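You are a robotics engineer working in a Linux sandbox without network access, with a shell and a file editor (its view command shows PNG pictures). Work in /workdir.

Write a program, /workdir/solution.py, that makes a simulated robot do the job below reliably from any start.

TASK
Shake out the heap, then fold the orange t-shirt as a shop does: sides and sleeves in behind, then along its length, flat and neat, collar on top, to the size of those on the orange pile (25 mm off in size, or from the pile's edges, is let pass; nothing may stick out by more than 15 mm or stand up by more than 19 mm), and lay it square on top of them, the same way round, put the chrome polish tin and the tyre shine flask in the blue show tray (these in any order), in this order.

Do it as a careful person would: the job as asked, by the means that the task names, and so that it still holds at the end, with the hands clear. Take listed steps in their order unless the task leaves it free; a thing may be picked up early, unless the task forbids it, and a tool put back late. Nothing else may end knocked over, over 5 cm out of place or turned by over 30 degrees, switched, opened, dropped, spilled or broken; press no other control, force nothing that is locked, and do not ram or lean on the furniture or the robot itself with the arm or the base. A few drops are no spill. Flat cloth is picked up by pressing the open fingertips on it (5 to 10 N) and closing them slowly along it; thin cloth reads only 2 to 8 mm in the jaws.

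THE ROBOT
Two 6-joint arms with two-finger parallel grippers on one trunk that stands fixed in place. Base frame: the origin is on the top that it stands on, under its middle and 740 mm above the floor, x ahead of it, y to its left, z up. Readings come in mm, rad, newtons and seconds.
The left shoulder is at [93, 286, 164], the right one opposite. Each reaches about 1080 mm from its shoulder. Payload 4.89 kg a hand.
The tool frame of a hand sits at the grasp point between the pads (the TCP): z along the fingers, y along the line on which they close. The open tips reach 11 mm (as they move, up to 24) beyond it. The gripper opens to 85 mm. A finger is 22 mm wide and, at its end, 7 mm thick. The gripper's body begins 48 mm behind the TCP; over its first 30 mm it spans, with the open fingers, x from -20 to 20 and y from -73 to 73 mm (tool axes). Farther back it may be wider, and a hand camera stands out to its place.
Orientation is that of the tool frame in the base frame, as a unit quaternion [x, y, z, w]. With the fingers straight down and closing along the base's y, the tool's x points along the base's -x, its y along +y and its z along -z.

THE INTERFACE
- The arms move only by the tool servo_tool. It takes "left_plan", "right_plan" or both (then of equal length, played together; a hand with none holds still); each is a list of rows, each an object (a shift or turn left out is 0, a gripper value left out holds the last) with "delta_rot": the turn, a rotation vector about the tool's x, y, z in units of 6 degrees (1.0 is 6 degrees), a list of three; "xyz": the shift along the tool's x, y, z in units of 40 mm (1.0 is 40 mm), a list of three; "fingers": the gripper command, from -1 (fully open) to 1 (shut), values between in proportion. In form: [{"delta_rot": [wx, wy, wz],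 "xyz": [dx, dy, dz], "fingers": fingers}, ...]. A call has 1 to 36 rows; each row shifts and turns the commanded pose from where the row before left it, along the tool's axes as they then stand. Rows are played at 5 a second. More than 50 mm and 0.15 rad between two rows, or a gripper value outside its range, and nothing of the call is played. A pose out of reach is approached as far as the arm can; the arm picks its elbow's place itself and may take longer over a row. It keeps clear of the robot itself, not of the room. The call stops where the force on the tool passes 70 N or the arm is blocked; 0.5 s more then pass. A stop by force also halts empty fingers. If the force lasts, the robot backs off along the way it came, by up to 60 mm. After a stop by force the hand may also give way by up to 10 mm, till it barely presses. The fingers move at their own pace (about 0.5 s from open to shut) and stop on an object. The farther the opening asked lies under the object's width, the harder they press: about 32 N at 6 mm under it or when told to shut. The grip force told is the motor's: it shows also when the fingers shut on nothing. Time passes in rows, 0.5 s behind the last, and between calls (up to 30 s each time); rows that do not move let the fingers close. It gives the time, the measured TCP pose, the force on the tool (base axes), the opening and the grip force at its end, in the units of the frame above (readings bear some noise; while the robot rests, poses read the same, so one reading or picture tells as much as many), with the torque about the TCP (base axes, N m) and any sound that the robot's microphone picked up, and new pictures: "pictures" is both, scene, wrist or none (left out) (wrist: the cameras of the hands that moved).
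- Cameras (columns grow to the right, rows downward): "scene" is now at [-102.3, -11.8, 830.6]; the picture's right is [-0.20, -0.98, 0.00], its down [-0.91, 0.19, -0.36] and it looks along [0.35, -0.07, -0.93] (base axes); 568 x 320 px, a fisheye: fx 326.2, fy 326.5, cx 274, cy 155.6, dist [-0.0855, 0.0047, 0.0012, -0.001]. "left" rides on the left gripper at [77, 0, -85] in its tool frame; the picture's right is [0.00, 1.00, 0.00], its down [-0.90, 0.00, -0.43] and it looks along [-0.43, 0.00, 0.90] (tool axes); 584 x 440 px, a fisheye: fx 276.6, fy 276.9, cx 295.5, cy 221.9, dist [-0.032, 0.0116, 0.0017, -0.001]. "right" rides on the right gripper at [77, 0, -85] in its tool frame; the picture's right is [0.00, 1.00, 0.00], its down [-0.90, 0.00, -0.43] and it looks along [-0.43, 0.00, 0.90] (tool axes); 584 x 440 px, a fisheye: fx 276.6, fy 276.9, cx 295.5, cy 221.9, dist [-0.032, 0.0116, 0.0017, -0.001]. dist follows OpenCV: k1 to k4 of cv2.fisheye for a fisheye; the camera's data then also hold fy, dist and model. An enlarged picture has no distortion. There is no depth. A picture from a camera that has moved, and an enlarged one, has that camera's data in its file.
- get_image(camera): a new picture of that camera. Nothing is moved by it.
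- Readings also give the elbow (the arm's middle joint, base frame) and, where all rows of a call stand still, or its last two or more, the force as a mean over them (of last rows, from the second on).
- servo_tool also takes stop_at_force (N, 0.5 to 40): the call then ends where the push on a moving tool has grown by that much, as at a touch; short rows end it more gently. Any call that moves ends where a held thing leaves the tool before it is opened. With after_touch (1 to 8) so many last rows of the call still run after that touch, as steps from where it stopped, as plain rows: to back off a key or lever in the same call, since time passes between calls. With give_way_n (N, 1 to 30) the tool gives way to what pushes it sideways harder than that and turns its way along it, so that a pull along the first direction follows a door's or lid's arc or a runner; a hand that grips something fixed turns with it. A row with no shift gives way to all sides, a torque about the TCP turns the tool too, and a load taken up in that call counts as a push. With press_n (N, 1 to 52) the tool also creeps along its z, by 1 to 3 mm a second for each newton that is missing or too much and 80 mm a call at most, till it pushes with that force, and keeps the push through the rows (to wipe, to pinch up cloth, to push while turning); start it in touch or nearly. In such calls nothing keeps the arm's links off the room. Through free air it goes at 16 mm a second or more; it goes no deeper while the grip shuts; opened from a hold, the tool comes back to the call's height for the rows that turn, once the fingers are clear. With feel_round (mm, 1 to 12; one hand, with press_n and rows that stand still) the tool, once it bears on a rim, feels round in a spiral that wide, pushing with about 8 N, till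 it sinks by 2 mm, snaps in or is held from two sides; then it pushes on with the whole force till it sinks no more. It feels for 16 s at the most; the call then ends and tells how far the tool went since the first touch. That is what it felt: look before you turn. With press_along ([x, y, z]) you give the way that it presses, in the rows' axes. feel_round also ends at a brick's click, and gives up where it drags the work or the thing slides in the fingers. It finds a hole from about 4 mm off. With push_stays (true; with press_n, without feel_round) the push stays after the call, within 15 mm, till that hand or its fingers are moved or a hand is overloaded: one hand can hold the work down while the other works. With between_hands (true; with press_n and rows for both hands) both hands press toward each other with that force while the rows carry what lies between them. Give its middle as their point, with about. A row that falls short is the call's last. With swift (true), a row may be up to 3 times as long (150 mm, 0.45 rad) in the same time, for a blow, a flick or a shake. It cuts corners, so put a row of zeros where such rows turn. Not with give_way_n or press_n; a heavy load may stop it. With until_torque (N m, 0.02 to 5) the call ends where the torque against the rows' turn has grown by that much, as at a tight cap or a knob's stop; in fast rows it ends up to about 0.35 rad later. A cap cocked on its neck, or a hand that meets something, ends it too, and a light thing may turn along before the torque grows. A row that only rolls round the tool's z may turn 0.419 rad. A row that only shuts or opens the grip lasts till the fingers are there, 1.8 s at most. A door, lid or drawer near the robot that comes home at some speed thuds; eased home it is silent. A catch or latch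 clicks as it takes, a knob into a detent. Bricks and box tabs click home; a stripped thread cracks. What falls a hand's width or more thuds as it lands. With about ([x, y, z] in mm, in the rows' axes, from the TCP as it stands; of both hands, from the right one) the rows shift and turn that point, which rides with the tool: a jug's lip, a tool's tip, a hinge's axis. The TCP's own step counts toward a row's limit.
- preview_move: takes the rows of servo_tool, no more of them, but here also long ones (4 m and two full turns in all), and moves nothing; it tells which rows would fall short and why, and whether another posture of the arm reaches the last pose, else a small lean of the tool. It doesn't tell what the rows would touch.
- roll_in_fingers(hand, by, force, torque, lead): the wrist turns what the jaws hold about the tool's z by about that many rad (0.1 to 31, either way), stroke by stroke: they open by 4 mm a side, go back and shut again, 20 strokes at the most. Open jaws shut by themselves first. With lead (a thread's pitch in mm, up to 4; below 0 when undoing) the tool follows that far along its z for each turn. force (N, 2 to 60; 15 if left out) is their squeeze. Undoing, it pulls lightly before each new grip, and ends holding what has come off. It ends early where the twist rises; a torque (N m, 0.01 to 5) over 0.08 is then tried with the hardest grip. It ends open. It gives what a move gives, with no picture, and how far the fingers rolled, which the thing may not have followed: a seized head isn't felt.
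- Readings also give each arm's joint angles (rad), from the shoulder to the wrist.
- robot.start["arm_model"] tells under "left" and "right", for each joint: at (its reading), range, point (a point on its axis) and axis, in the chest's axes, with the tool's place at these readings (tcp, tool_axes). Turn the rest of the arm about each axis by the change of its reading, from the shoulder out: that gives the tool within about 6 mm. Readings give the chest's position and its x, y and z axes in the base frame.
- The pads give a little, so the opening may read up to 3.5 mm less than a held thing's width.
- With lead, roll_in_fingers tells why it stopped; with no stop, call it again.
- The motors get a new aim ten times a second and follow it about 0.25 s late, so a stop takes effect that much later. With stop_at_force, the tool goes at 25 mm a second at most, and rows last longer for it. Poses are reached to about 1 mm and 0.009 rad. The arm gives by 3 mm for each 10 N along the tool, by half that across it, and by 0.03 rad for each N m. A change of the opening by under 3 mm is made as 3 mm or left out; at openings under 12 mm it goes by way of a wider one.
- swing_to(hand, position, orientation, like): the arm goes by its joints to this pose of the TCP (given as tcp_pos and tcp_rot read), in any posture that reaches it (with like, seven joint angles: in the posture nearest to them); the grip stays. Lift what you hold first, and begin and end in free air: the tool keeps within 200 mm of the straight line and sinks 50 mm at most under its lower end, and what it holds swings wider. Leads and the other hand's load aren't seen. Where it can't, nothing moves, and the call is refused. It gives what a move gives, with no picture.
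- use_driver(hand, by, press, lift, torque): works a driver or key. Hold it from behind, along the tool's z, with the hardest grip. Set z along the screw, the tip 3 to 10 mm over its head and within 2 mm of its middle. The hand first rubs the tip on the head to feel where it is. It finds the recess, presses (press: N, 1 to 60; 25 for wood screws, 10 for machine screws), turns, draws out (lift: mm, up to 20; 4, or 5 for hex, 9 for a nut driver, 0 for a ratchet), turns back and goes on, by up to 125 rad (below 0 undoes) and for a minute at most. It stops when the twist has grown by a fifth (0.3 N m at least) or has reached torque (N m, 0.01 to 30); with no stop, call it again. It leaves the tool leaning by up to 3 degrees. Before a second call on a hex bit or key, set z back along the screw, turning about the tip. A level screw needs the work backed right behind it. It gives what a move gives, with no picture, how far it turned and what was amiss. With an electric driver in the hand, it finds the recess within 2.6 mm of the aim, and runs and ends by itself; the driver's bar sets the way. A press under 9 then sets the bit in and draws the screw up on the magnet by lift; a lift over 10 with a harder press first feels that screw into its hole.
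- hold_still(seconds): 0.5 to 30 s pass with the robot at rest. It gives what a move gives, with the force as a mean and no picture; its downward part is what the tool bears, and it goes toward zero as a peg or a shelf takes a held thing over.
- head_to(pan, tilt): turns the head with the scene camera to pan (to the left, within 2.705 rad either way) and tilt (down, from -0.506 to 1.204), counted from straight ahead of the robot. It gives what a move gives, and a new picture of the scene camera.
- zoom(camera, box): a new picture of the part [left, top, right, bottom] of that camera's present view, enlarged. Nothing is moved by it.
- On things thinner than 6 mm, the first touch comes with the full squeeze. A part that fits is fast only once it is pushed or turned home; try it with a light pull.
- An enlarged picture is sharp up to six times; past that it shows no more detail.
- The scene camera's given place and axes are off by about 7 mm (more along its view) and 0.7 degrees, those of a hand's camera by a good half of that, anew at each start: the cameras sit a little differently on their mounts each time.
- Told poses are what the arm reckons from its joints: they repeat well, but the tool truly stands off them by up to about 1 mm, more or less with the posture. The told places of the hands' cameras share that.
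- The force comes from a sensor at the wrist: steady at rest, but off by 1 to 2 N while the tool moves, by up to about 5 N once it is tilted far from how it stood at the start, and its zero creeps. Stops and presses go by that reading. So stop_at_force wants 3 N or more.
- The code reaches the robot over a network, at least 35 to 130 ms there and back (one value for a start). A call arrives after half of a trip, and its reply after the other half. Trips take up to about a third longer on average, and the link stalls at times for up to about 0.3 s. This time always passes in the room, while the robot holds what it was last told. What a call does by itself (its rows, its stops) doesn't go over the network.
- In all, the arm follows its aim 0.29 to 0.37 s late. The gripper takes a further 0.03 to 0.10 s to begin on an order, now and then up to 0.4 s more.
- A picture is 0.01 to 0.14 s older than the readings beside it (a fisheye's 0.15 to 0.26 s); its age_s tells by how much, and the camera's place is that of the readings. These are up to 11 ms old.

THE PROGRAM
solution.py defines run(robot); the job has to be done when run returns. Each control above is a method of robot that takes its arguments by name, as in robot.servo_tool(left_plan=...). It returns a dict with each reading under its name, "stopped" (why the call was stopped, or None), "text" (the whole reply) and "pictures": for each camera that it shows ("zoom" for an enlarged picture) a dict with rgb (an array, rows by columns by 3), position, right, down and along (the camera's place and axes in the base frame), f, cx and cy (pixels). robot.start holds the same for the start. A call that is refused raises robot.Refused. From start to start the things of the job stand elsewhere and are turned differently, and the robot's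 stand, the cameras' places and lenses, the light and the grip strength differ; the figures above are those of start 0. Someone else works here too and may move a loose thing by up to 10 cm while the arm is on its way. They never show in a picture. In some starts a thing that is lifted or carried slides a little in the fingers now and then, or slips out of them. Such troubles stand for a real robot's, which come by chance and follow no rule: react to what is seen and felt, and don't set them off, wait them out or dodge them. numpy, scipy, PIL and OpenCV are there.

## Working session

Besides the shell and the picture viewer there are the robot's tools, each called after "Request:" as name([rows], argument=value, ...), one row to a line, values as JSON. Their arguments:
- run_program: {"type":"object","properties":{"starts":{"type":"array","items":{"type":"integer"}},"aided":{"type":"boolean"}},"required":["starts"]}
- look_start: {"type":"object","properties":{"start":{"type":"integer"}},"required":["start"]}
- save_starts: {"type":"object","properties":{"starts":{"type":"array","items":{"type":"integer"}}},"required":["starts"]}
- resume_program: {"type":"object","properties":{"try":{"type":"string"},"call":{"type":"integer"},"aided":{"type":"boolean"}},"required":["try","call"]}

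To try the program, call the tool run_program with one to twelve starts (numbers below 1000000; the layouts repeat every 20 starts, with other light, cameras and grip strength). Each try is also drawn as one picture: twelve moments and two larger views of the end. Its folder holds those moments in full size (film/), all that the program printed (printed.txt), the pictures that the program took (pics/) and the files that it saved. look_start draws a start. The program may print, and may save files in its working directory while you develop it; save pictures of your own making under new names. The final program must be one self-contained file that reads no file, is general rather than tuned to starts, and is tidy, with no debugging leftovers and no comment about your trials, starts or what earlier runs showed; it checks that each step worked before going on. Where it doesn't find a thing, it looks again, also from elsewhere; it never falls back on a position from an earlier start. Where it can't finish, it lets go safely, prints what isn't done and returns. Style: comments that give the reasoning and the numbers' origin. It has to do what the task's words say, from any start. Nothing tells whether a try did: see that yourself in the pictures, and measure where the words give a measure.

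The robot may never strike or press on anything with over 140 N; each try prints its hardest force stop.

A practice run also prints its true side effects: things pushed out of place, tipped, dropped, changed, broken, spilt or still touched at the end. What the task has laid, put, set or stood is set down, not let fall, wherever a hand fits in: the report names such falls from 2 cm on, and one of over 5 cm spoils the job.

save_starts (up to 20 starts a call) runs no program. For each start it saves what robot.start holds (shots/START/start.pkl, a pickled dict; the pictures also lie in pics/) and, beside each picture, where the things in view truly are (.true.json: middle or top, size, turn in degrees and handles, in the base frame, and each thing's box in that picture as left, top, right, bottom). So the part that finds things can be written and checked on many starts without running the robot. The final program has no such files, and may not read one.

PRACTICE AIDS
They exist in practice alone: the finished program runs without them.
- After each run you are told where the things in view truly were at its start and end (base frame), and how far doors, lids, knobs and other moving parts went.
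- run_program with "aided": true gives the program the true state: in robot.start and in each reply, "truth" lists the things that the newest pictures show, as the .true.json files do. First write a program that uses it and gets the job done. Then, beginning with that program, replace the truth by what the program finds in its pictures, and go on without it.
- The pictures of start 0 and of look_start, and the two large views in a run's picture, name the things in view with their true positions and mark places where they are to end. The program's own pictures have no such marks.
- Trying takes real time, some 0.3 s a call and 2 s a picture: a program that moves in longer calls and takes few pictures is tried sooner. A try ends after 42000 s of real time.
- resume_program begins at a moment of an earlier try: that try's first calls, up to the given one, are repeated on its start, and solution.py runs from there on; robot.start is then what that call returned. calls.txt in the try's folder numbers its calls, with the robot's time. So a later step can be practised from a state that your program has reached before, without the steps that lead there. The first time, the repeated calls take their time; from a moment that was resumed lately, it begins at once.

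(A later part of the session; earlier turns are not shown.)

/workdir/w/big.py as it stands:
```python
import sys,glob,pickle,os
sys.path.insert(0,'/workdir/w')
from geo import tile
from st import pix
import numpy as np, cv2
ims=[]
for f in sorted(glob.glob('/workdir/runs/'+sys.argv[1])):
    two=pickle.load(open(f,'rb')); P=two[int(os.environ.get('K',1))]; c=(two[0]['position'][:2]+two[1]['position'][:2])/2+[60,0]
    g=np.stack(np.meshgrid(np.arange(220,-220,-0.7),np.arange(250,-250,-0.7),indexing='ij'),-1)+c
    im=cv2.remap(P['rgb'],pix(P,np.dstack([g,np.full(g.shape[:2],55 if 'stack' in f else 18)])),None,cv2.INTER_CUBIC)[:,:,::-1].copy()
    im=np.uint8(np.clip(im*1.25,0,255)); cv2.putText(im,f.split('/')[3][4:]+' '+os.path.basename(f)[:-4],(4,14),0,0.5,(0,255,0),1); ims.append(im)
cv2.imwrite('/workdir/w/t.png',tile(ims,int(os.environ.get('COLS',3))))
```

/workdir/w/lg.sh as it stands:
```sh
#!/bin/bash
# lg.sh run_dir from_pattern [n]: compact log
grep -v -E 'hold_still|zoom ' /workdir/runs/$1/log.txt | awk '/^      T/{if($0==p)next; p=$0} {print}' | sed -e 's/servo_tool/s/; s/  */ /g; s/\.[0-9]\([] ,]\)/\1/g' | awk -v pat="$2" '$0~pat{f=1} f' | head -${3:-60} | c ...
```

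```bash
cd /workdir; for s in 22 24 25 28 31 32; do echo "start $s $(head -1 runs/015_start$s/log.txt)"; grep -E '^== (fold_hem|turn_packet|stack)|^@@|TROUBLE' runs/015_start$s/log.txt | sed 's/Blob([^)]*)[^)]*)//' | cut -c1-260; done; bash w/lg.sh 015_start24 '== stack' 60 | cut -c1-330
```

```text
start 22 layout 9 None
== fold_hem (, Box([ 577.3 -114.6] -0.0deg 273x668)) min 16.8
== turn_packet (Box([ 573.3 -239.7] 2.0deg 277x345)) min 21.4
== turn_packet (Box([ 522.1 -253.6] -90.5deg 272x343)) min 23.6
== stack (, Box([ 456.3 -287.6] -182.4deg 273x343)) min 26.0
@@ A top 48.0 centre [5, -28, 17] corners [[-141, -156, 13], [154, -152, 8], [-137, 124, 2], [124, 154, 4]] neck [24, 138, 8] own [[-82, 119, 9], [52, 144, 14], [-34, -30, 6], [40, -32, 25]] pile err [0, 3] -0.4
@@ B top 48.0 centre [5, -27, 17] corners [[-140, -155, 17], [155, -150, 6], [-137, 124, 2], [131, 148, 9]] neck [23, 142, 8] own [[-82, 119, 9], [51, 147, 10], [-34, -30, 6], [40, -30, 25]] pile err [0, 3] -0.4
@@ peak top 44.0 centre [5, -27, 15] corners [[-142, -156, 11], [150, -157, 26], [-138, 123, 2], [130, 149, 10]] neck [21, 142, 8] own [[-82, 120, 9], [51, 147, 11], [-35, -29, 6], [40, -29, 25]] pile err [-1, 3] -0.4
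@@ corner top 44.0 centre [5, -27, 15] corners [[-142, -156, 10], [150, -164, 16], [-138, 123, 2], [130, 149, 10]] neck [22, 142, 8] own [[-82, 120, 9], [51, 147, 11], [-34, -30, 6], [40, -29, 25]] pile err [-1, 3] -0.4
@@ mid top 41.0 centre [5, -27, 14] corners [[-142, -156, 11], [149, -162, 21], [-138, 123, 2], [130, 149, 11]] neck [21, 142, 8] own [[-82, 120, 9], [51, 147, 11], [-34, -28, 6], [40, -28, 23]] pile err [-1, 3] -0.4
@@ C top 41.0 centre [5, -27, 14] corners [[-142, -156, 11], [149, -162, 21], [-138, 123, 2], [130, 149, 11]] neck [21, 142, 8] own [[-82, 120, 9], [51, 147, 11], [-34, -28, 6], [40, -28, 23]] pile err [-1, 3] -0.4
start 24 layout 6 None
== fold_hem (, Box([ 599.6 -110.1] 1.4deg 280x683)) min 16.4
== turn_packet (Box([ 595.6 -213.3] 1.4deg 284x349)) min 21.2
== turn_packet (Box([ 533.3 -254.6] -90.8deg 280x347)) min 23.4
== stack (, Box([ 454.8 -292.2] -182.5deg 282x348)) min 25.8
@@ A top 55.0 centre [-2, -34, 17] corners [[-129, -175, 35], [131, -168, 14], [-137, 138, 12], [142, 116, 25]] neck [-13, 124, 28] own [[-60, 128, 26], [66, 80, 16], [8, -19, 5], [6, -100, 19]] pile err [0, 2] -0.0
@@ B top 57.0 centre [-3, 16, 17] corners [[-134, -131, 9], [128, -116, 19], [-119, 182, -2], [106, 203, -11]] neck [-14, 189, 1] own [[-55, 141, 20], [45, 113, 19], [22, 8, 5], [-2, -43, 19]] pile err [0, 2] -0.0
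@@ peak top 57.0 centre [-3, 16, 17] corners [[-134, -131, 9], [128, -116, 19], [-119, 182, -2], [106, 203, -11]] neck [-14, 189, 1] own [[-55, 141, 20], [45, 113, 19], [22, 8, 5], [-2, -43, 19]] pile err [0, 2] -0.0
@@ corner top 57.0 centre [-3, 16, 17] corners [[-134, -131, 9], [128, -116, 19], [-119, 182, -2], [106, 203, -11]] neck [-14, 189, 1] own [[-55, 141, 20], [45, 113, 19], [22, 8, 5], [-2, -43, 19]] pile err [0, 2] -0.0
@@ mid top 49.0 centre [-3, 16, 15] corners [[-134, -131, 8], [129, -116, 18], [-120, 181, -3], [94, 211, -22]] neck [-14, 189, 1] own [[-55, 141, 20], [45, 113, 19], [22, 8, 5], [1, -44, 16]] pile err [0, 2] -0.0
@@ C top 49.0 centre [-3, 16, 15] corners [[-134, -131, 8], [129, -116, 18], [-120, 181, -3], [94, 211, -22]] neck [-14, 189, 1] own [[-55, 141, 20], [45, 113, 19], [22, 8, 5], [1, -44, 16]] pile err [0, 2] -0.0
!!! TROUBLE a move was stopped: stopped in row 24 (left hand): the force on the tool passed its limit at 70 N (the readings are from after the stop); the commanded pose is now the measured one
start 25 layout 10 None
== fold_hem (, Box([ 600.6 -118. ] -1.0deg 276x672)) min 18.9
== turn_packet (Box([ 601.9 -229.6] -0.2deg 283x342)) min 23.5
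== turn_packet (Box([ 513.5 -249.5] -91.1deg 282x341)) min 25.8
== stack (, Box([ 438.  -284.6] -181.6deg 286x340)) min 28.6
@@ A top 77.0 centre [38, -25, 24] corners [[-70, -178, 23], [166, -97, 10], [-100, 136, 11], [121, 173, 6]] neck [97, 102, 31] own [[-124, 7, 24], [47, 146, 16], [-9, -20, 52], [66, -11, 22]] pile err [1, 1] 0.2
@@ B top 73.0 centre [47, 12, 23] corners [[-47, -146, 38], [171, -69, 14], [-144, 46, 1], [92, 213, -12]] neck [84, 192, 13] own [[-139, 9, 24], [41, 154, 14], [-9, 20, 40], [75, 32, 20]] pile err [1, 1] 0.2
@@ peak top 73.0 centre [47, 12, 23] corners [[-47, -146, 38], [171, -69, 14], [-144, 46, 1], [92, 213, -12]] neck [84, 192, 13] own [[-139, 9, 24], [41, 154, 14], [-9, 20, 40], [75, 32, 20]] pile err [1, 1] 0.2
@@ corner top 73.0 centre [47, 12, 23] corners [[-47, -146, 38], [171, -69, 14], [-144, 46, 1], [92, 213, -12]] neck [84, 192, 13] own [[-139, 9, 24], [41, 154, 14], [-9, 20, 40], [75, 32, 20]] pile err [1, 1] 0.2
@@ mid top 59.0 centre [46, 12, 19] corners [[-45, -146, 36], [171, -72, 11], [-144, 46, 1], [93, 213, -12]] neck [84, 187, 14] own [[-153, 5, 21], [41, 154, 14], [-8, 24, 22], [74, 31, 20]] pile err [1, 1] 0.2
@@ C top 59.0 centre [46, 12, 19] corners [[-45, -146, 36], [171, -72, 11], [-144, 46, 1], [93, 213, -12]] neck [84, 187, 14] own [[-153, 5, 21], [41, 154, 14], [-8, 24, 22], [74, 31, 20]] pile err [1, 1] 0.2
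start 28 layout 9 None
== fold_hem (, Box([ 602.2 -118.9] 1.0deg 270x683)) min 19.7
== turn_packet (Box([ 603.9 -247.5] 2.9deg 270x354)) min 24.3
== turn_packet (Box([ 542.4 -255. ] -90.4deg 267x351)) min 26.7
== stack (, Box([ 464.9 -289.4] -182.6deg 270x352)) min 29.6
@@ A top 55.0 centre [-6, -38, 18] corners [[-145, -155, 30], [133, -144, 22], [-124, 107, 16], [136, 122, 8]] neck [7, 126, 17] own [[-31, 88, 11], [20, 115, 9], [-43, -26, 5], [21, -79, 32]] pile err [3, 4] 0.4
@@ B top 55.0 centre [-6, -38, 18] corners [[-145, -155, 30], [133, -143, 22], [-124, 107, 15], [135, 123, 13]] neck [6, 129, 15] own [[-31, 88, 11], [20, 116, 9], [-43, -26, 5], [21, -79, 32]] pile err [3, 4] 0.4
@@ peak top 49.0 centre [-6, -40, 16] corners [[-146, -163, 20], [134, -145, 16], [-125, 103, 20], [121, 133, 6]] neck [5, 124, 17] own [[-32, 88, 11], [21, 115, 9], [-43, -26, 5], [22, -79, 30]] pile err [3, 4] 0.4
@@ corner top 49.0 centre [-6, -41, 16] corners [[-147, -164, 16], [134, -146, 15], [-115, 114, 12], [121, 133, 6]] neck [5, 124, 17] own [[-32, 88, 11], [21, 115, 9], [-43, -26, 5], [21, -79, 30]] pile err [3, 4] 0.4
@@ mid top 47.0 centre [-6, -40, 15] corners [[-145, -165, 16], [134, -145, 16], [-115, 114, 12], [121, 133, 6]] neck [5, 123, 17] own [[-32, 88, 11], [21, 115, 9], [-43, -26, 5], [23, -79, 24]] pile err [3, 4] 0.4
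@@ C top 47.0 centre [-6, -40, 15] corners [[-145, -165, 16], [134, -145, 16], [-115, 114, 12], [121, 133, 6]] neck [5, 123, 17] own [[-32, 88, 11], [21, 115, 9], [-43, -26, 5], [23, -79, 24]] pile err [3, 4] 0.4
start 31 layout 18 None
== fold_hem (, Box([ 593.4 -135.1] -3.4deg 277x677)) min 16.8
== fold_hem (, Box([ 594.  -116.3] -3.1deg 274x682)) min 17.8
== turn_packet (Box([ 590.4 -181.8] -9.4deg 285x353)) min 22.6
== turn_packet (Box([ 579.8 -302.3] -93.1deg 281x353)) min 25.0
== stack (, Box([ 503.3 -291. ] -181.3deg 284x352)) min 27.8
@@ A top 53.0 centre [-2, -25, 18] corners [[-139, -146, 36], [136, -164, 9], [-116, 140, 5], [146, 130, 6]] neck [5, 138, 6] own [[-17, 74, 12], [81, 135, 12], [-5, -3, 16], [5, -67, 17]] pile err [5, 1] 1.2
@@ B top 53.0 centre [-11, 16, 17] corners [[-161, -75, 17], [113, -137, 14], [-113, 196, -4], [129, 179, -10]] neck [6, 171, 3] own [[-16, 82, 12], [79, 138, 9], [-7, 15, 15], [-13, -12, 28]] pile err [5, 1] 1.2
@@ peak top 53.0 centre [-11, 14, 17] corners [[-161, -76, 17], [106, -146, 15], [-114, 195, -3], [128, 179, -10]] neck [6, 171, 3] own [[-17, 81, 12], [78, 138, 9], [-8, 15, 15], [-13, -12, 28]] pile err [4, 0] 1.2
@@ corner top 53.0 centre [-11, 14, 17] corners [[-161, -76, 17], [106, -146, 15], [-114, 195, -3], [128, 179, -10]] neck [6, 171, 3] own [[-17, 81, 12], [78, 138, 9], [-8, 15, 15], [-13, -12, 28]] pile err [4, 0] 1.2
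@@ mid top 45.0 centre [-11, 14, 15] corners [[-164, -78, 15], [105, -147, 16], [-115, 191, -7], [131, 176, -8]] neck [6, 171, 2] own [[-16, 82, 12], [78, 138, 9], [-10, 14, 7], [-12, -11, 25]] pile err [4, 0] 1.2
@@ C top 45.0 centre [-11, 14, 15] corners [[-164, -78, 15], [105, -147, 16], [-115, 191, -7], [131, 176, -8]] neck [6, 171, 2] own [[-16, 82, 12], [78, 138, 9], [-10, 14, 7], [-12, -11, 25]] pile err [4, 0] 1.2
start 32 layout 4 {'PATS': ['corner', 'peak', 'mid']}
== fold_hem (, Box([ 551.2 -121.2] -2.6deg 275x677)) min 14.8
== turn_packet (Box([ 550.  -229.9] -3.3deg 283x349)) min 19.7
== turn_packet (Box([ 517.  -274.1] -92.5deg 279x348)) min 22.0
== stack (, Box([ 449.7 -291.2] -181.3deg 282x348)) min 24.5
@@ A top 51.0 centre [1, -14, 17] corners [[-139, -136, 22], [156, -140, 15], [-137, 128, 6], [134, 166, 3]] neck [15, 163, 4] own [[-7, 61, 8], [63, 163, 8], [-49, 1, 16], [12, -27, 19]] pile err [-2, 6] 0.6
@@ B top 51.0 centre [1, -14, 17] corners [[-139, -136, 22], [156, -139, 15], [-137, 128, 5], [135, 166, 2]] neck [15, 163, 4] own [[-7, 61, 8], [63, 163, 8], [-49, 1, 16], [12, -27, 19]] pile err [-2, 6] 0.6
@@ corner top 51.0 centre [1, -14, 17] corners [[-139, -136, 22], [156, -140, 13], [-137, 128, 5], [135, 166, 2]] neck [15, 163, 4] own [[-7, 61, 8], [63, 163, 8], [-49, 1, 16], [12, -27, 19]] pile err [-2, 6] 0.6
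@@ peak top 48.0 centre [1, -14, 16] corners [[-140, -137, 30], [156, -142, 9], [-137, 125, 5], [135, 166, 2]] neck [16, 162, 4] own [[-7, 61, 8], [63, 163, 8], [-50, 0, 16], [12, -27, 19]] pile err [-2, 6] 0.6
@@ mid top 42.0 centre [1, -14, 14] corners [[-140, -135, 18], [156, -142, 10], [-137, 126, 6], [136, 165, 1]] neck [16, 162, 4] own [[-8, 62, 9], [63, 163, 8], [-49, 1, 16], [12, -25, 17]] pile err [-2, 6] 0.6
@@ C top 42.0 centre [1, -14, 14] corners [[-140, -135, 18], [156, -142, 10], [-137, 126, 6], [136, 165, 1]] neck [16, 162, 4] own [[-8, 62, 9], [63, 163, 8], [-49, 1, 16], [12, -25, 17]] pile err [-2, 6] 0.6
== stack (Blob(Box([ 455 -290] -3.4deg 287x349) area 91455 fill 0.91), Box([ 454 -292] -182.5deg 282x348)) min 25.8
== find_pile ([970 7]) min 25.8
 87 s 7 wall 1 t=156 | L [989 5 439] y0 l0 w85 g0 F[-0 -0 -0] | R [ 61. -480 390] y44 l0 w85 g0 F[-0 -0 -0] 
 -> find_pile Box([971 7] -1.2deg 286x372)
== slide_pile (Box([736 -40] 24.3deg 286x372)) min 25.8
 90 s 5 wall 1 t=158 | L [1152 33 81. ] y-1 l0 w85 g0 F[-0 0. 0. ] 
 91 s 30 wall 8 t=165 | L [886. 59 91] y24 l0 w85 g0 F[-0 -0 0. ] 
== find_pile ([736 -40]) min 26.0
 92 s 4 wall 1 t=167 | L [755 -42. 440] y0 l0 w85 g0 F[-0 0 -0] | R [ 60 -479 390] y44 l0 w85 g0 F[-0 -0 0] 
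 -> find_pile Box([736 -47] 27.0deg 286x372)
 95 s 10 wall 2 t=171 | L [ 556 -440 61. ] y177 l8 w62 g0 F[-0 -0 0] | R [ 340 -426 58] y-2 l9 w56 g0 F[-0 0 -1. ] 
 96 s 2 wall 10 t=172 | L [ 557. -440. 5] y177 l8 w62 g0 F[-0 0 4] | R [ 340 -427. 5] y-2 l9 w56 g0 F[-2 0 4] 
 T [[393, -430, 5], [515, -387, 9], [424, -329, 20], [503, -292, 5]] [436, -441, 2] 0.28 38.0
 97 s 6 wall 46 t=174 | L [ 557 -413 5] y177 l26 w8 g16 F[-0 -2 8] | R [ 343 -404 5] y-2 l27 w7 g14 F[-2. -0 4] 
 T [[390, -424, 13], [515, -383, 14], [425, -330, 21], [503, -293, 5]] [438, -431, 8] 0.26 38.0
 98 get_image 0 wall 2 
 99 get_image 0 wall 2 
100 s 36 wall 150 t=182 | L [773 115. 54] y-152 l8 w40 g0 F[-0 -0 0] | R [580 17 50] y27 l8 w40 g0 F[ 0 -1 -0] 
 T [[624, 35, 64], [759, 52, 54], [753, -63, 44], [788, -136, 58]] [668, 55, 65] 0.26 94.0
101 s 7 wall 30 t=184 | L [719 219 119. ] y-152 l25 w74 g0 F[ 0 -0 0] | R [527. 122 115] y27 l25 w75 g0 F[-1 0 -2] 
 T [[625, 37, 65], [759, 52, 55], [753, -63, 44], [788, -136, 58]] [669, 55, 67] 0.26 94.0
102 s 10 wall 3 t=187 | L [ 755 -114 439] y0 l0 w84 g0 F[-0 0 -0] | R [ 61 -480 393] y45 l0 w85 g0 F[0 0 0] 
105 s 3 wall 1 t=190 | L [753 17 440. ] y0 l0 w84 g0 F[ 0 -0 0] | R [ 60 -480 390] y45 l0 w85 g0 F[-0 0. -0] 
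@@ A top 55 centre [-2, -34, 17] corners [[-129, -175, 35], [131, -168, 14], [-137, 138, 12], [142, 116, 25]] neck [-13, 124, 28] own [[-60, 128, 26], [66, 80, 16], [8, -19, 5], [6, -100, 19]] pile err [0, 2] -0.0
108 s 4 wall 1 t=192 | L [716 -7 190] y26 l0 w0 g20 F[-0 -0 0] | R [ 60 -479 389] y45 l0 w85 g0 F[0. 0 0. ] 
109 s 36 wall 94 t=200 | L [794 75 56] y27 l0 w0 g19 F[ 0 -1 0] 
 T [[625, 49, 60], [752, 60, 58], [751, -59, 44], [757, -95, 55]] [656, 103, 41] 0.26 115.0
110 s 7 wall 35 t=202 | L [738 184 94] y27 l0 w0 g19 F[ 0 -0 0. ] 
 T [[624, 51, 59], [726, 71, 58], [752, -33, 44], [754, -88, 58]] [639, 112, 40] 0.26 96.0
111 s 5 wall 13 t=204 | L [ 753 -112 440] y0 l0 w85 g0 F[-0 -0 -0] | R [ 59 -480 390] y44 l0 w85 g0 F[-0 0 -0] 
114 s 3 wall 1 t=206 | L [754 18. 439] y0 l0 w85 g0 F[ 0 -0 -0] | R [ 59 -479 390] y45 l0 w85 g0 F[-0 -0 -0] 
@@ B top 57 centre [-3, 16, 17] corners [[-134, -131, 9], [128, -116, 19], [-119, 182, -2], [106, 203, -11]] neck [-14, 189, 1] own [[-55, 141, 20], [45, 113, 19], [22, 8, 5], [-2, -43, 19]] pile err [0, 2] -0.0
117 s 8 wall 10 t=210 | L [ 712. -218 45] y27 l0 w0 g20 F[ 0 -0 0] 
118 s 2 wall 9 t=211 | L [ 711 -217 108] y27 l0 w0 g20 F[-0 -0 -0] 
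119 s 6 wall 2 t=213 | L [ 889 -128. 45] y26 l0 w0 g20 F[-0 -0 0] 
120 s 2 wall 1 t=214 | L [ 889. -126 109] y27 l0 w0 g20 F[-0 -0 -0] 
@@ peak top 57 centre [-3, 16, 17] corners [[-134, -131, 9], [128, -116, 19], [-119, 182, -2], [106, 203, -11]] neck [-14, 189, 1] own [[-55, 141, 20], [45, 113, 19], [22, 8, 5], [-2, -43, 19]] pile err [0, 2] -0.0
122 s 7 wall 2 t=217 | L [ 703 -246 44] y27 l0 w0 g20 F[-0 -0 0] 
123 s 2 wall 1 t=218 | L [ 703 -247. 109] y26 l0 w0 g20 F[-0 -0 -0] 
124 s 7 wall 2 t=220 | L [ 916 -136 45] y27 l0 w0 g20 F[-0 -0 0] 
125 s 2 wall 1 t=221 | L [ 917 -137 108] y27 l0 w0 g20 F[-0 -0 -0] 
@@ corner top 57 centre [-3, 16, 17] corners [[-134, -131, 9], [128, -116, 19], [-119, 182, -2], [106, 203, -11]] neck [-14, 189, 1] own [[-55, 141, 20], [45, 113, 19], [22, 8, 5], [-2, -43, 19]] pile err [0, 2] -0.0
127 s 7 wall 22 t=224 | L [640 -97 50. ] y27 l0 w85 g0 F[-0 -0 6] 
 T [[623, 50, 59], [726, 71, 58], [752, -33, 44], [754, -89, 59]] [639, 112, 40] 0.26 96.0
128 s 2 wall 17 t=225 | L [640 -96 107] y27 l0 w85 g0 F[-0 -0 0. ] 
 T [[624, 51, 59], [726, 71, 58], [752, -33, 44], [755, -89, 57]] [639, 112, 40] 0.26 96.0
129 s 6 wall 19 t=227 | L [745 -65 49] y27 l0 w85 g0 F[0 0 3] 
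 T [[624, 51, 59], [725, 71, 57], [752, -33, 44], [757, -86, 47]] [639, 112, 40] 0.26 96.0
130 s 2 wall 18 t=228 | L [745 -66 108. ] y26 l0 w85 g0 F[ 0 -0 -0] 
 T [[624, 51, 59], [726, 71, 57], [752, -33, 44], [757, -88, 55]] [639, 112, 40] 0.26 95.0
131 s 6 wall 28 t=230 | L [833 1 50] y27 l0 w85 g0 F[-0 -0 6] 
 T [[624, 51, 59], [726, 71, 58], [753, -32, 44], [757, -88, 55]] [639, 112, 40] 0.26 88.0
132 s 2 wall 25 t=231 | L [831 1 106] y27 l0 w85 g0 F[ 0 -0 -0] 
 T [[624, 51, 59], [726, 71, 58], [752, -33, 44], [757, -88, 55]] [639, 112, 40] 0.26 88.0
@@ mid top 49 centre [-3, 16, 15] corners [[-134, -131, 8], [129, -116, 18], [-120, 181, -3], [94, 211, -22]] neck [-14, 189, 1] own [[-55, 141, 20], [45, 113, 19], [22, 8, 5], [1, -44, 16]] pile err [0, 2] -0.0
134 s 4 wall 1 t=234 | L [ 752 -113 439] y0 l0 w85 g0 F[-0 -0 -0] | R [ 60. -479 389] y45 l0 w85 g0 F[-0 0 0. ] 
137 s 3 wall 1 t=236 | L [753. 17 439] y0 l0 w85 g0 F[ 0 -0 0. ] | R [ 59 -480 390] y45 l0 w85 g0 F[-0 -0 0] 
@@ C top 49 centre [-3, 16, 15] corners [[-134, -131, 8], [129, -116, 18], [-120, 181, -3], [94, 211, -22]] neck [-14, 189, 1] own [[-55, 141, 20], [45, 113, 19], [22, 8, 5], [1, -44, 16]] pile err [0, 2] -0.0
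== return_pile () min 35.7
== find_pile ([736 -47], 49) min 35.7
```

```bash
cd /workdir; python3 w/big.py '015_*/st_*turn*'; cp w/t.png w/t1.png; python3 w/big.py '015_*/st_*stackA*'; cp w/t.png w/t2.png;  python3 w/big.py '015_*/st_*stackC*'
```

```text
(no output)
```

View /workdir/w/t1.png

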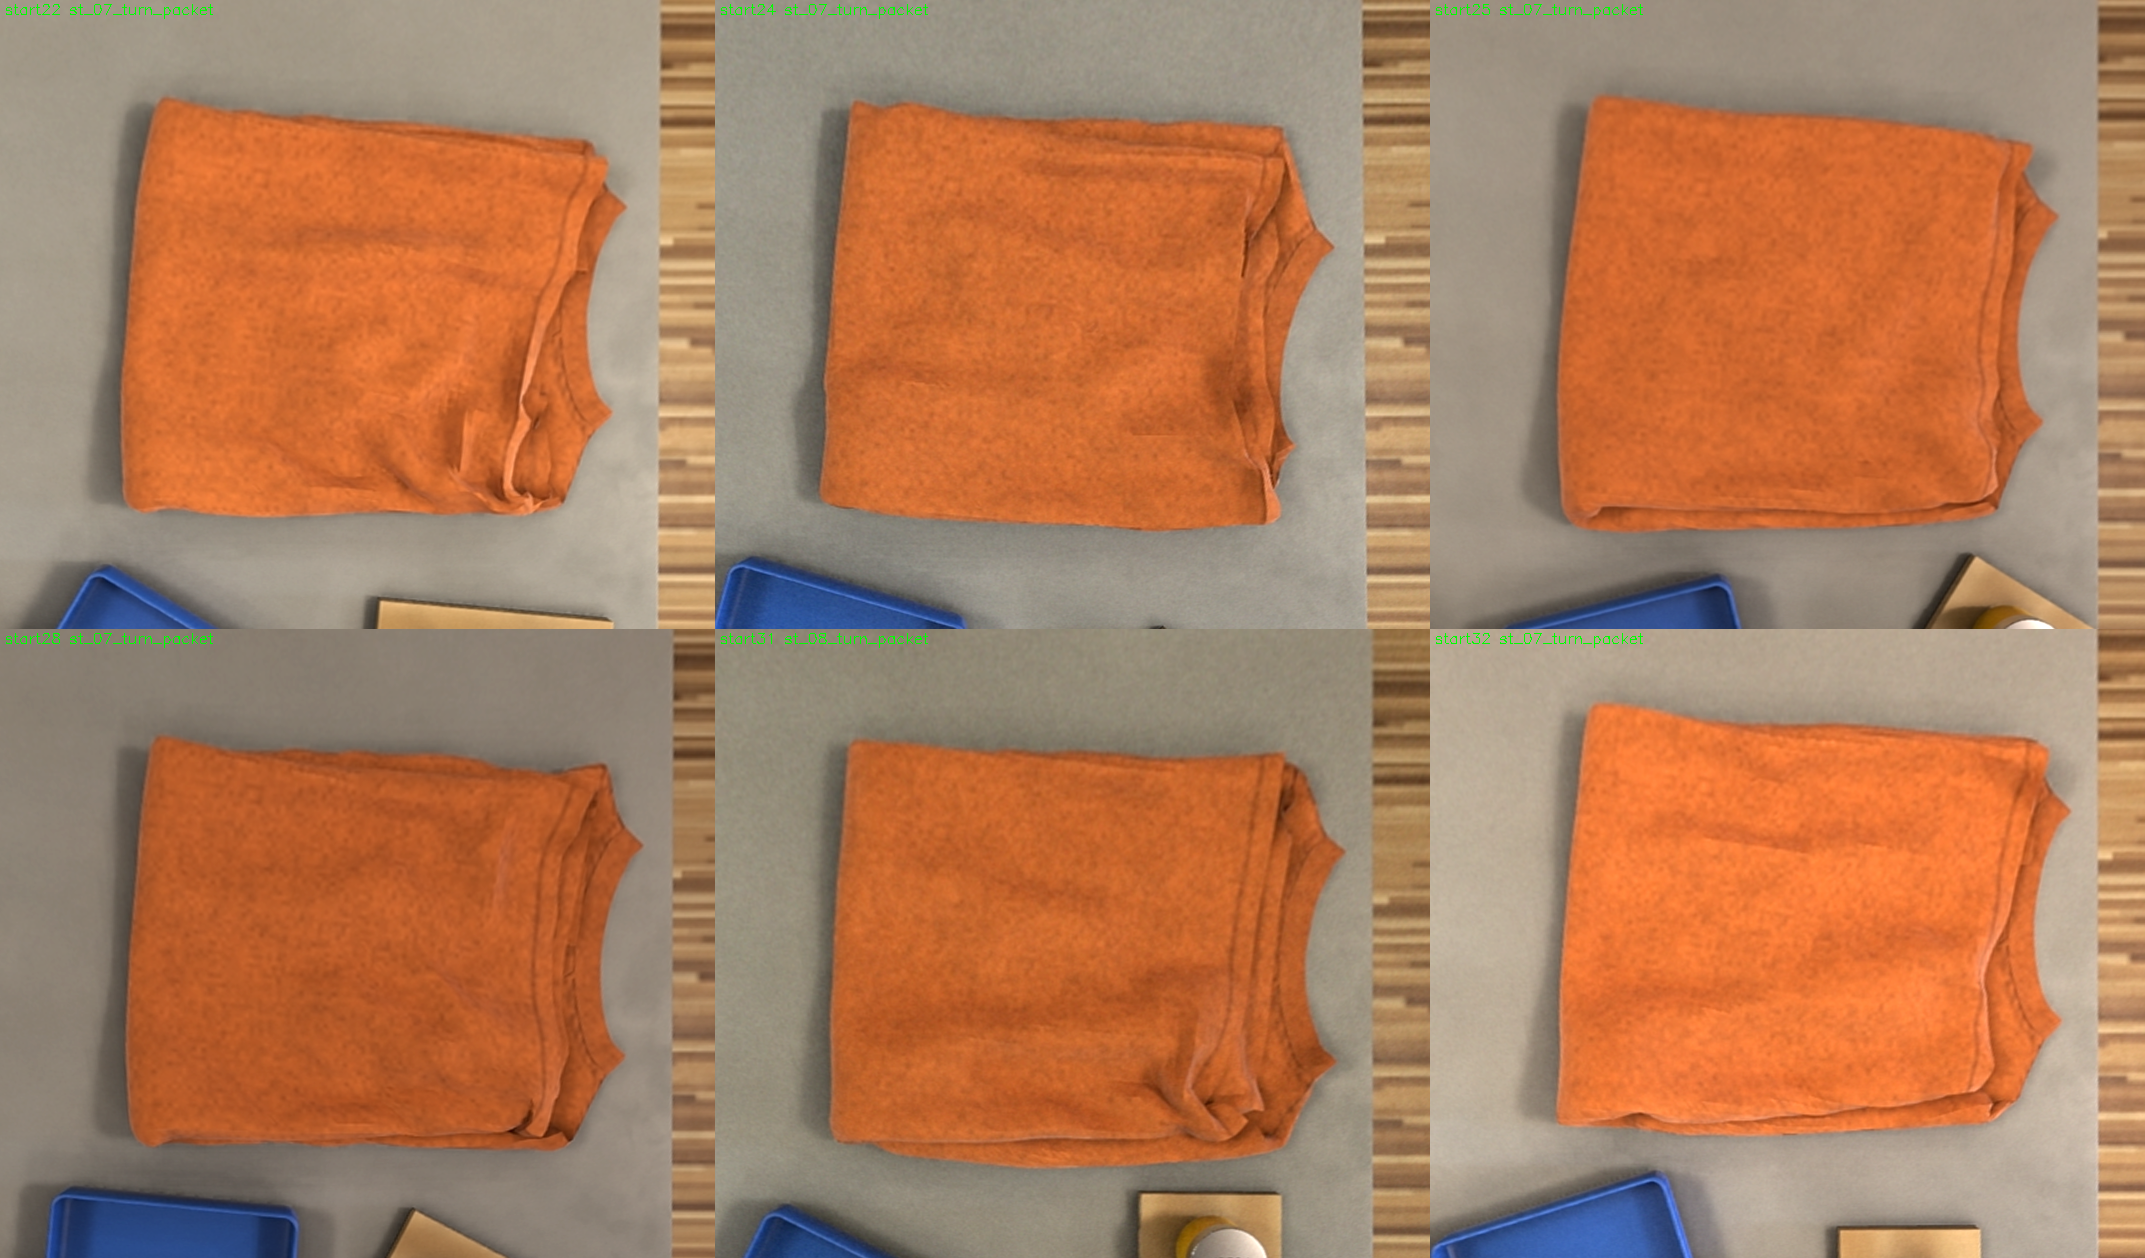

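View /workdir/w/t2.png

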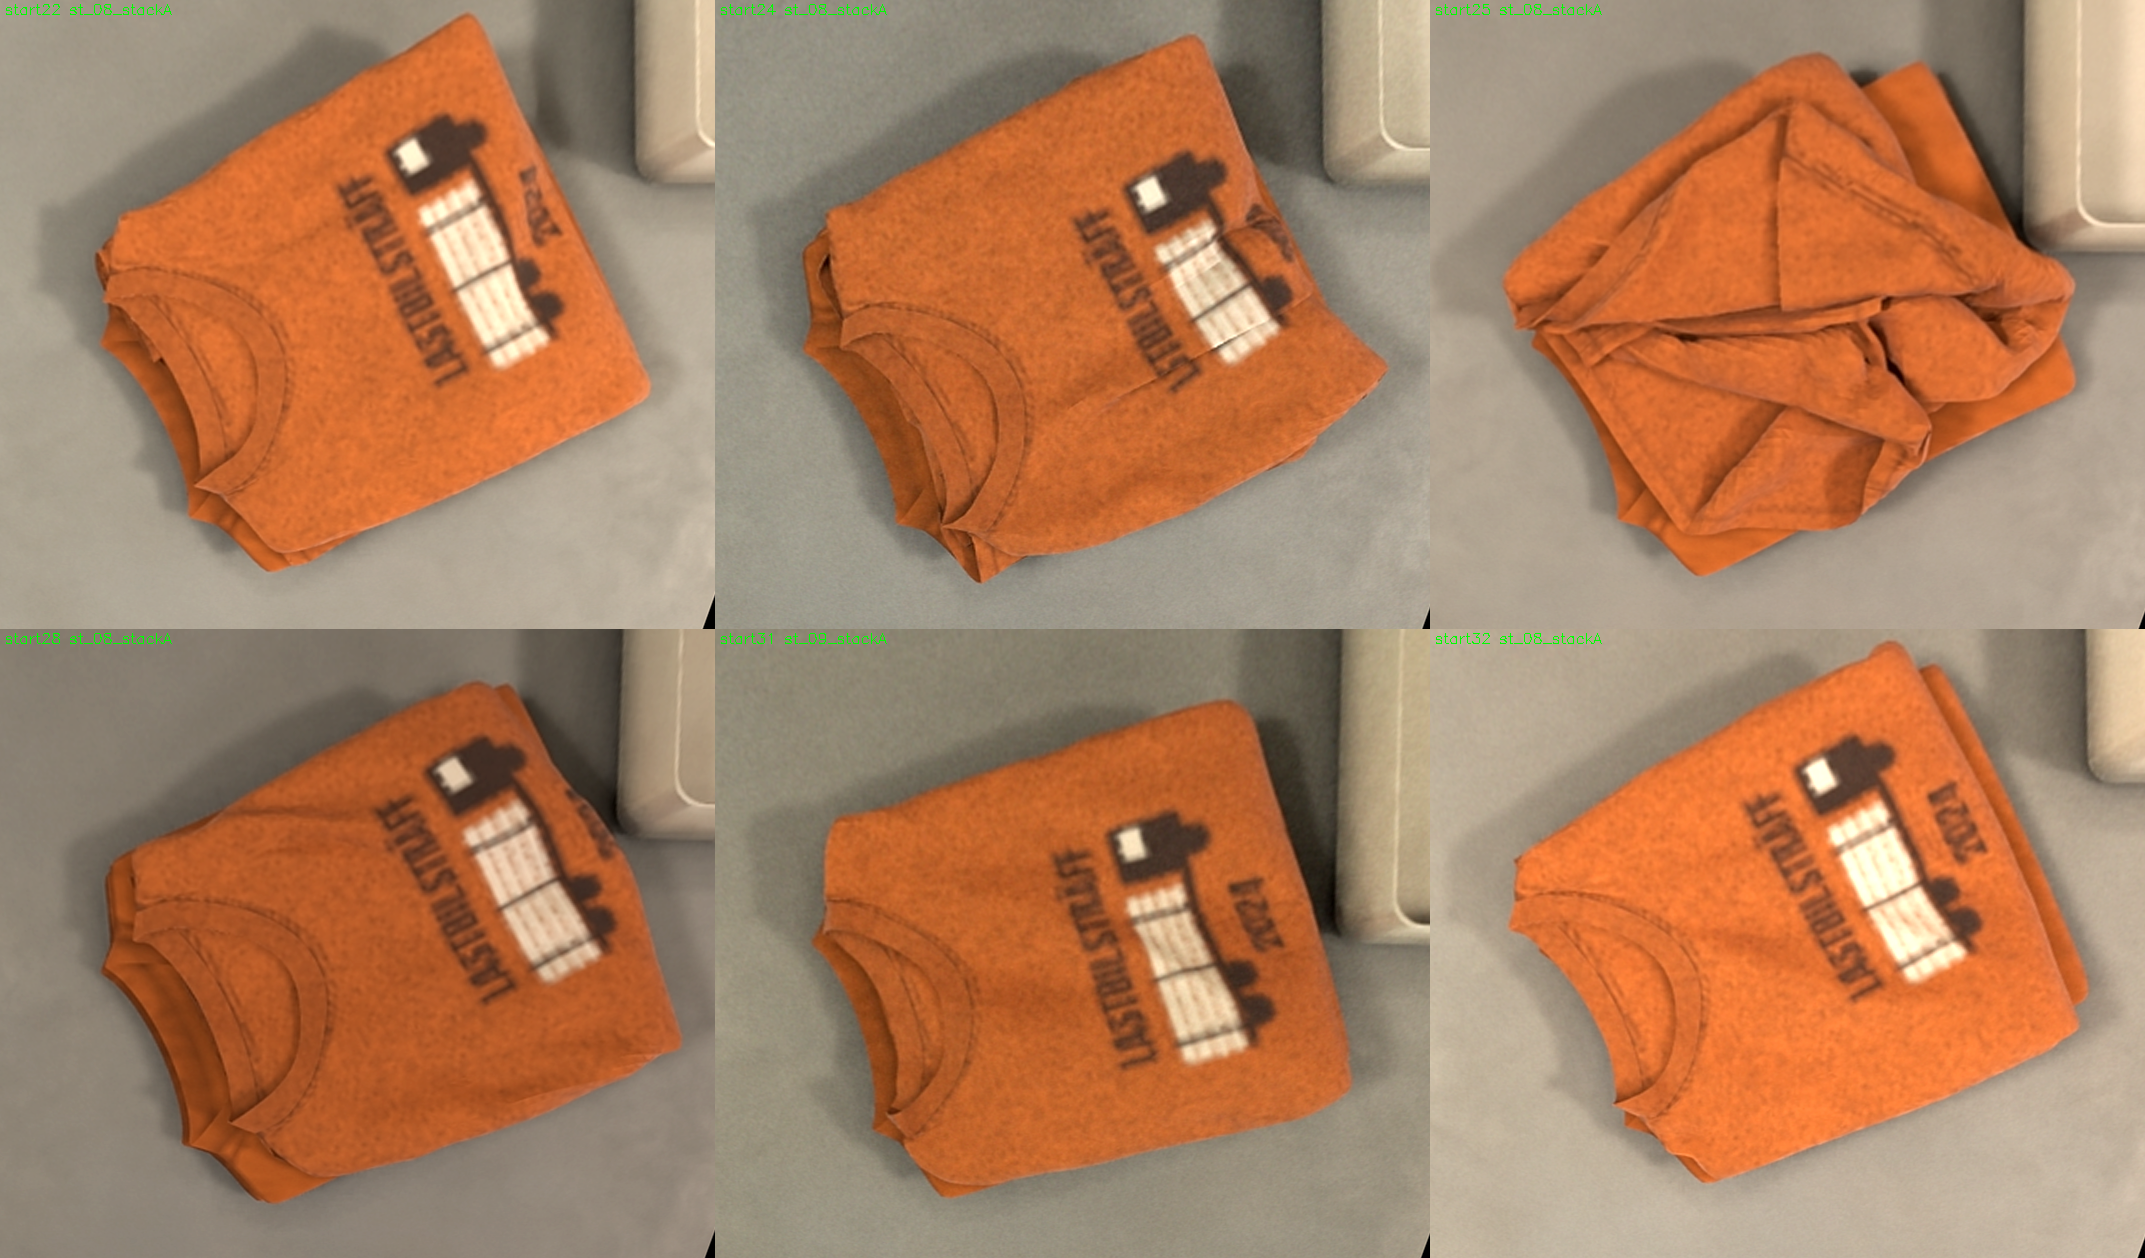

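View /workdir/w/t.png

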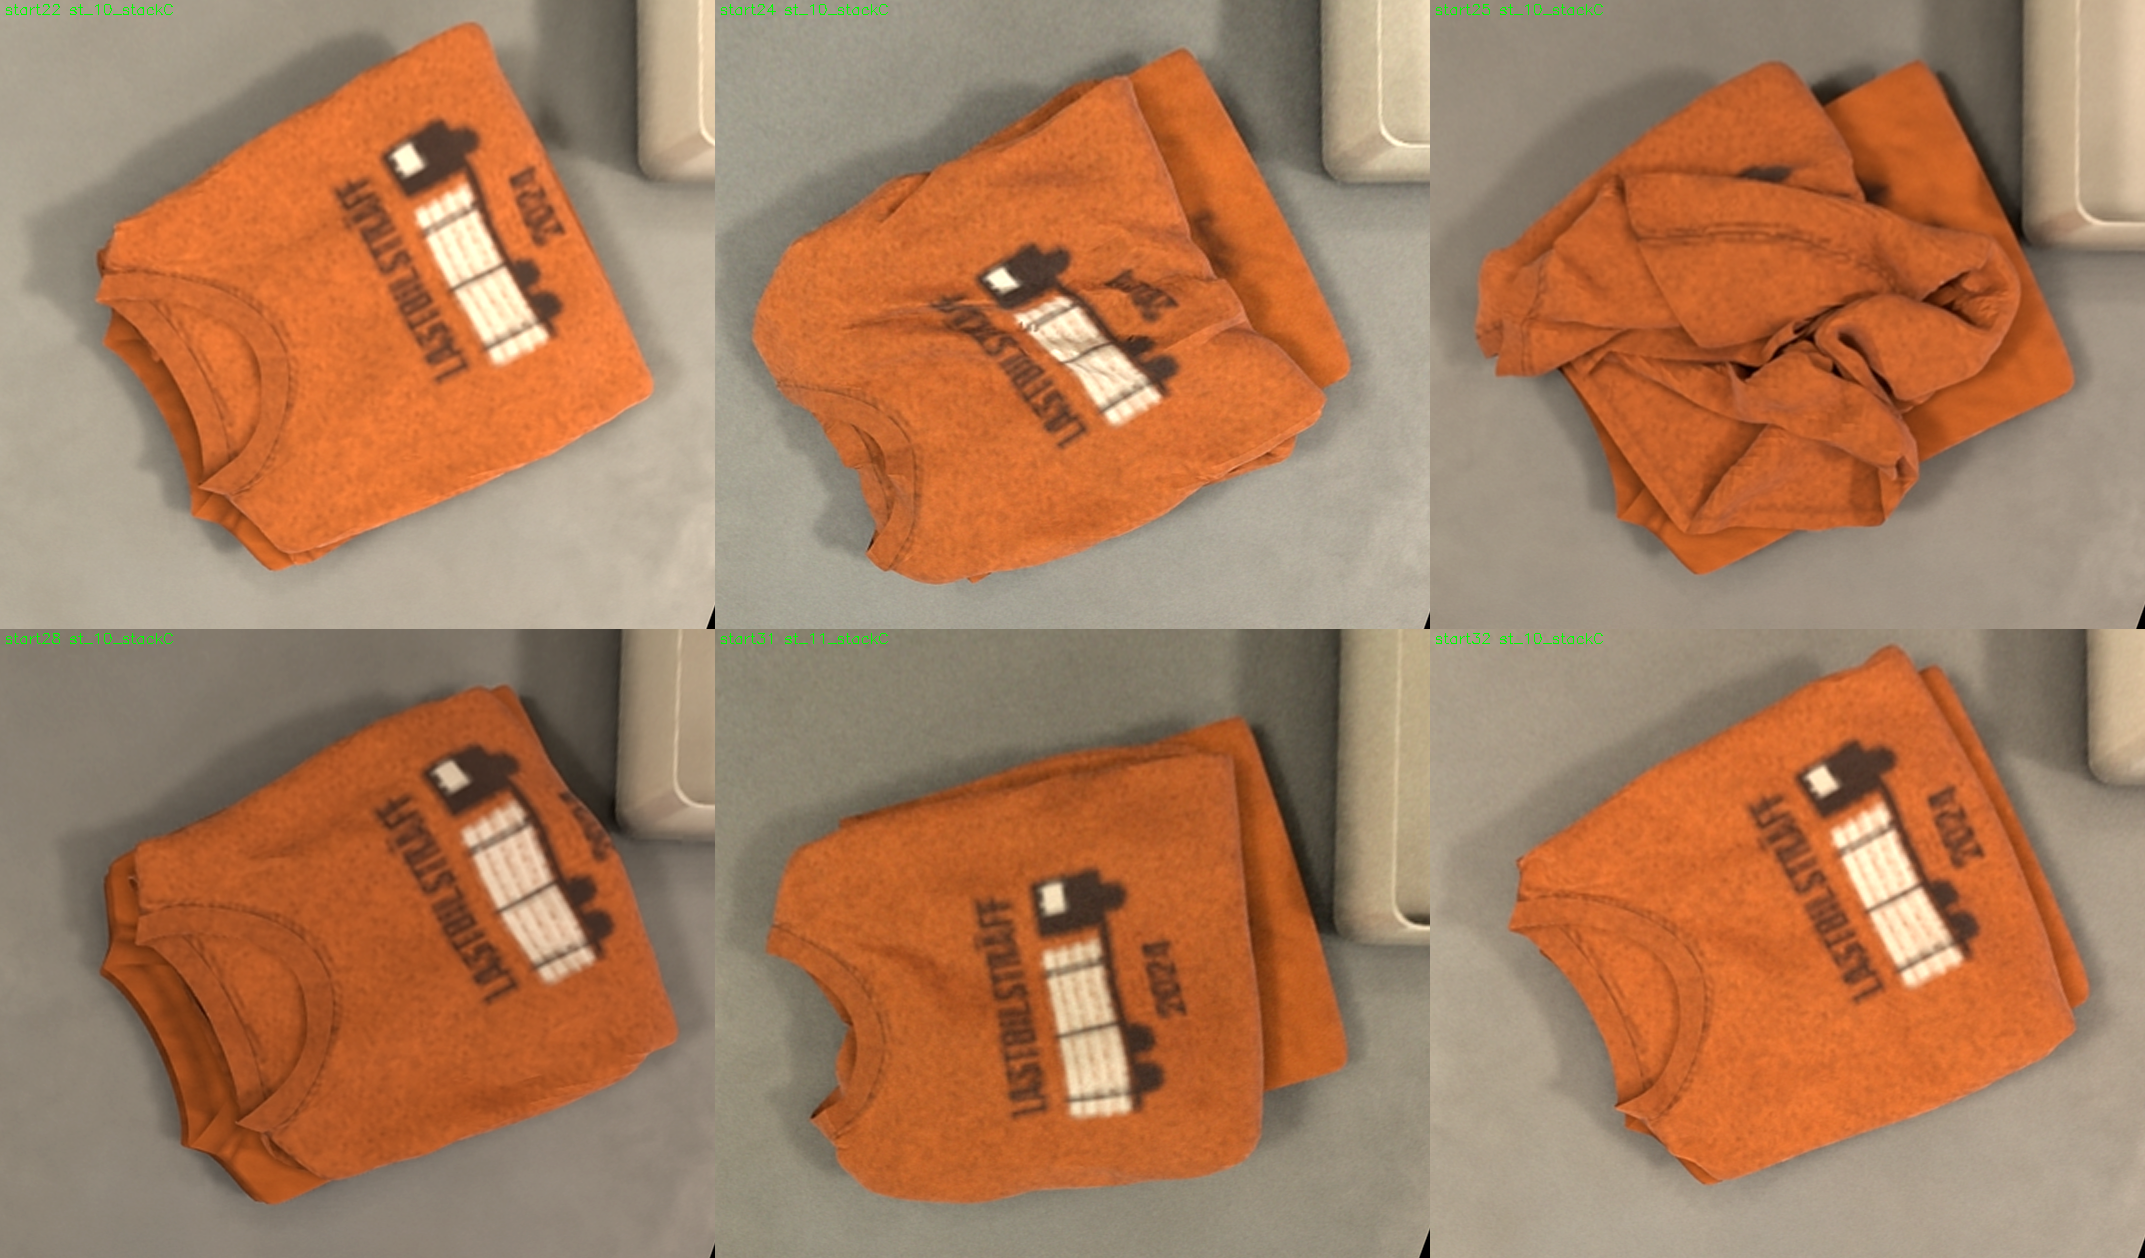

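```bash
cd /workdir; python3 w/st.py '015_*/st_*stackA*'; cp w/t.png w/t1.png; python3 w/st.py '015_*/st_*stackC*'; python3 -c "
import cv2,numpy as np
a,b=cv2.imread('w/t1.png'),cv2.imread('w/t.png'); h=a.shape[0]//2; cv2.imwrite('w/t.png',np.vstack([a[h:],b[h:]]))"; bash w/lg.sh 015_start24 '== return_pile' 24 | cut -c1-250; grep -E 'truth' runs/015_start24/log.txt | head; bash w/lg.sh 015_start25 '== stack' 22 | tail -13
```

```text
015_start22 st_08_stackA.pkl pct 10/50/75/90/98/max [-1. 17. 27. 34. 36. 38.]
015_start24 st_08_stackA.pkl pct 10/50/75/90/98/max [13. 23. 32. 40. 45. 49.]
015_start25 st_08_stackA.pkl pct 10/50/75/90/98/max [-6. 25. 41. 51. 55. 63.]
015_start28 st_08_stackA.pkl pct 10/50/75/90/98/max [14. 29. 40. 47. 52. 54.]
015_start31 st_09_stackA.pkl pct 10/50/75/90/98/max [ 7. 26. 32. 39. 48. 51.]
015_start32 st_08_stackA.pkl pct 10/50/75/90/98/max [ 9. 24. 33. 36. 48. 52.]
015_start22 st_10_stackC.pkl pct 10/50/75/90/98/max [-1. 15. 21. 25. 29. 31.]
015_start24 st_10_stackC.pkl pct 10/50/75/90/98/max [-1. 21. 28. 34. 37. 40.]
015_start25 st_10_stackC.pkl pct 10/50/75/90/98/max [-9. 23. 33. 36. 43. 46.]
015_start28 st_10_stackC.pkl pct 10/50/75/90/98/max [13. 26. 34. 39. 46. 48.]
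015_start31 st_11_stackC.pkl pct 10/50/75/90/98/max [ 2. 23. 29. 33. 41. 42.]
015_start32 st_10_stackC.pkl pct 10/50/75/90/98/max [ 9. 21. 27. 32. 39. 43.]
== return_pile () min 35.7
== find_pile ([736 -47], 49) min 35.7
140 s 3 wall 1 t=239 | L [754. -48 440] y0 l0 w85 g0 F[0 0 0] | R [ 60 -480. 390] y44 l0 w85 g0 F[-0 0 -0] 
 -> find_pile Box([723 -37] 26.6deg 286x372)
== slide_pile (Box([970 7] -1.7deg 286x372)) min 35.8
143 s 5 wall 1 t=242 | L [550 -87 79] y26 l20 w85 g0 F[ 0 -0 0] 
144 s 32 wall 81 t=247 | L [743 9 10. ] y6 l20 w85 g0 F[ 0 -0 -0] stopped in row 24 (left hand): the force on the tool passed its limit at 70 N (the readings are from after the stop); the commanded pose is now the measured one
 T [[827, 110, 58], [931, 95, 58], [922, -11, 44], [908, -66, 55]] [861, 163, 40] 0.26 88.0
!!! TROUBLE a move was stopped: stopped in row 24 (left hand): the force on the tool passed its limit at 70 N (the readings are from after the stop); the commanded pose is now the measured one
== put_down () min 37.2
146 s 2 wall 20 t=248 | L [744 9 9] y6 l20 w50 g0 F[ 0 -0 -0] | R [ 60 -479 389] y44 l0 w49 g0 F[-0 -0 -0] 
 T [[829, 109, 58], [934, 94, 58], [925, -13, 44], [911, -66, 55]] [863, 163, 40] 0.26 88.0
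== find_shirt () min 37.5
147 s 7 wall 21 t=251 | L [ 459 -127 620] y0 l0 w85 g0 F[-0 -0 0] | R [ 59 -479 390] y44 l0 w85 g0 F[-0 -0 0. ] 
150 s 3 wall 1 t=253 | L [ 460 -250 619] y0 l2 w85 g0 F[ 0 0 -0] | R [ 59 -480 390] y44 l0 w85 g0 F[-0 -0 0] 
153 s 4 wall 1 t=256 | L [459 -10 619] y0 l0 w85 g0 F[-0 -0 0] | R [ 60 -479 390] y45 l0 w85 g0 F[-0 -0 0] 
Traceback (most recent call last):
 File "solution.py", line 1270, in run
 elif chain(job, MINUTES):
 ~~~~~^^^^^^^^^^^^^^
 File "solution.py", line 1238, in chain
 shirt = job.find_shirt(); save_view(shirt, '%02d_%s' % (k, last)); snap(robot, 'after_' + last)
 File "solution.py", line 1127, in g
 print('==', f.__name__, show(a), 'min %.1f' % ((time.time() - self.robot.t0) / 60)); r = f(self, *a, **k)
100 s 36 wall 164 t=204 | L [797 101 55] y-153 l11 w5 g39 F[ 1 -2 5. ] | R [603 6 55] y26 l11 w1 g12 F[-0 -1 0] 
 T [[647, -108, 62], [775, 64, 70], [768, -98, 93], [831, -62, 63]] [834, 43, 77] 0.24 113.0
101 s 8 wall 48 t=206 | L [738 217 116] y-153 l24 w74 g0 F[-0 0 -0] | R [545 121 119. ] y26 l24 w75 g0 F[-0 0 1] 
 T [[641, -110, 63], [734, 91, 55], [757, -83, 91], [820, -42, 61]] [798, 73, 70] 0.24 116.0
102 s 10 wall 14 t=210 | L [ 775 -124 441. ] y0 l0 w85 g0 F[ 0 -0 -0] | R [ 61. -480 388] y45 l0 w85 g0 F[-0 -0 -0] 
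```

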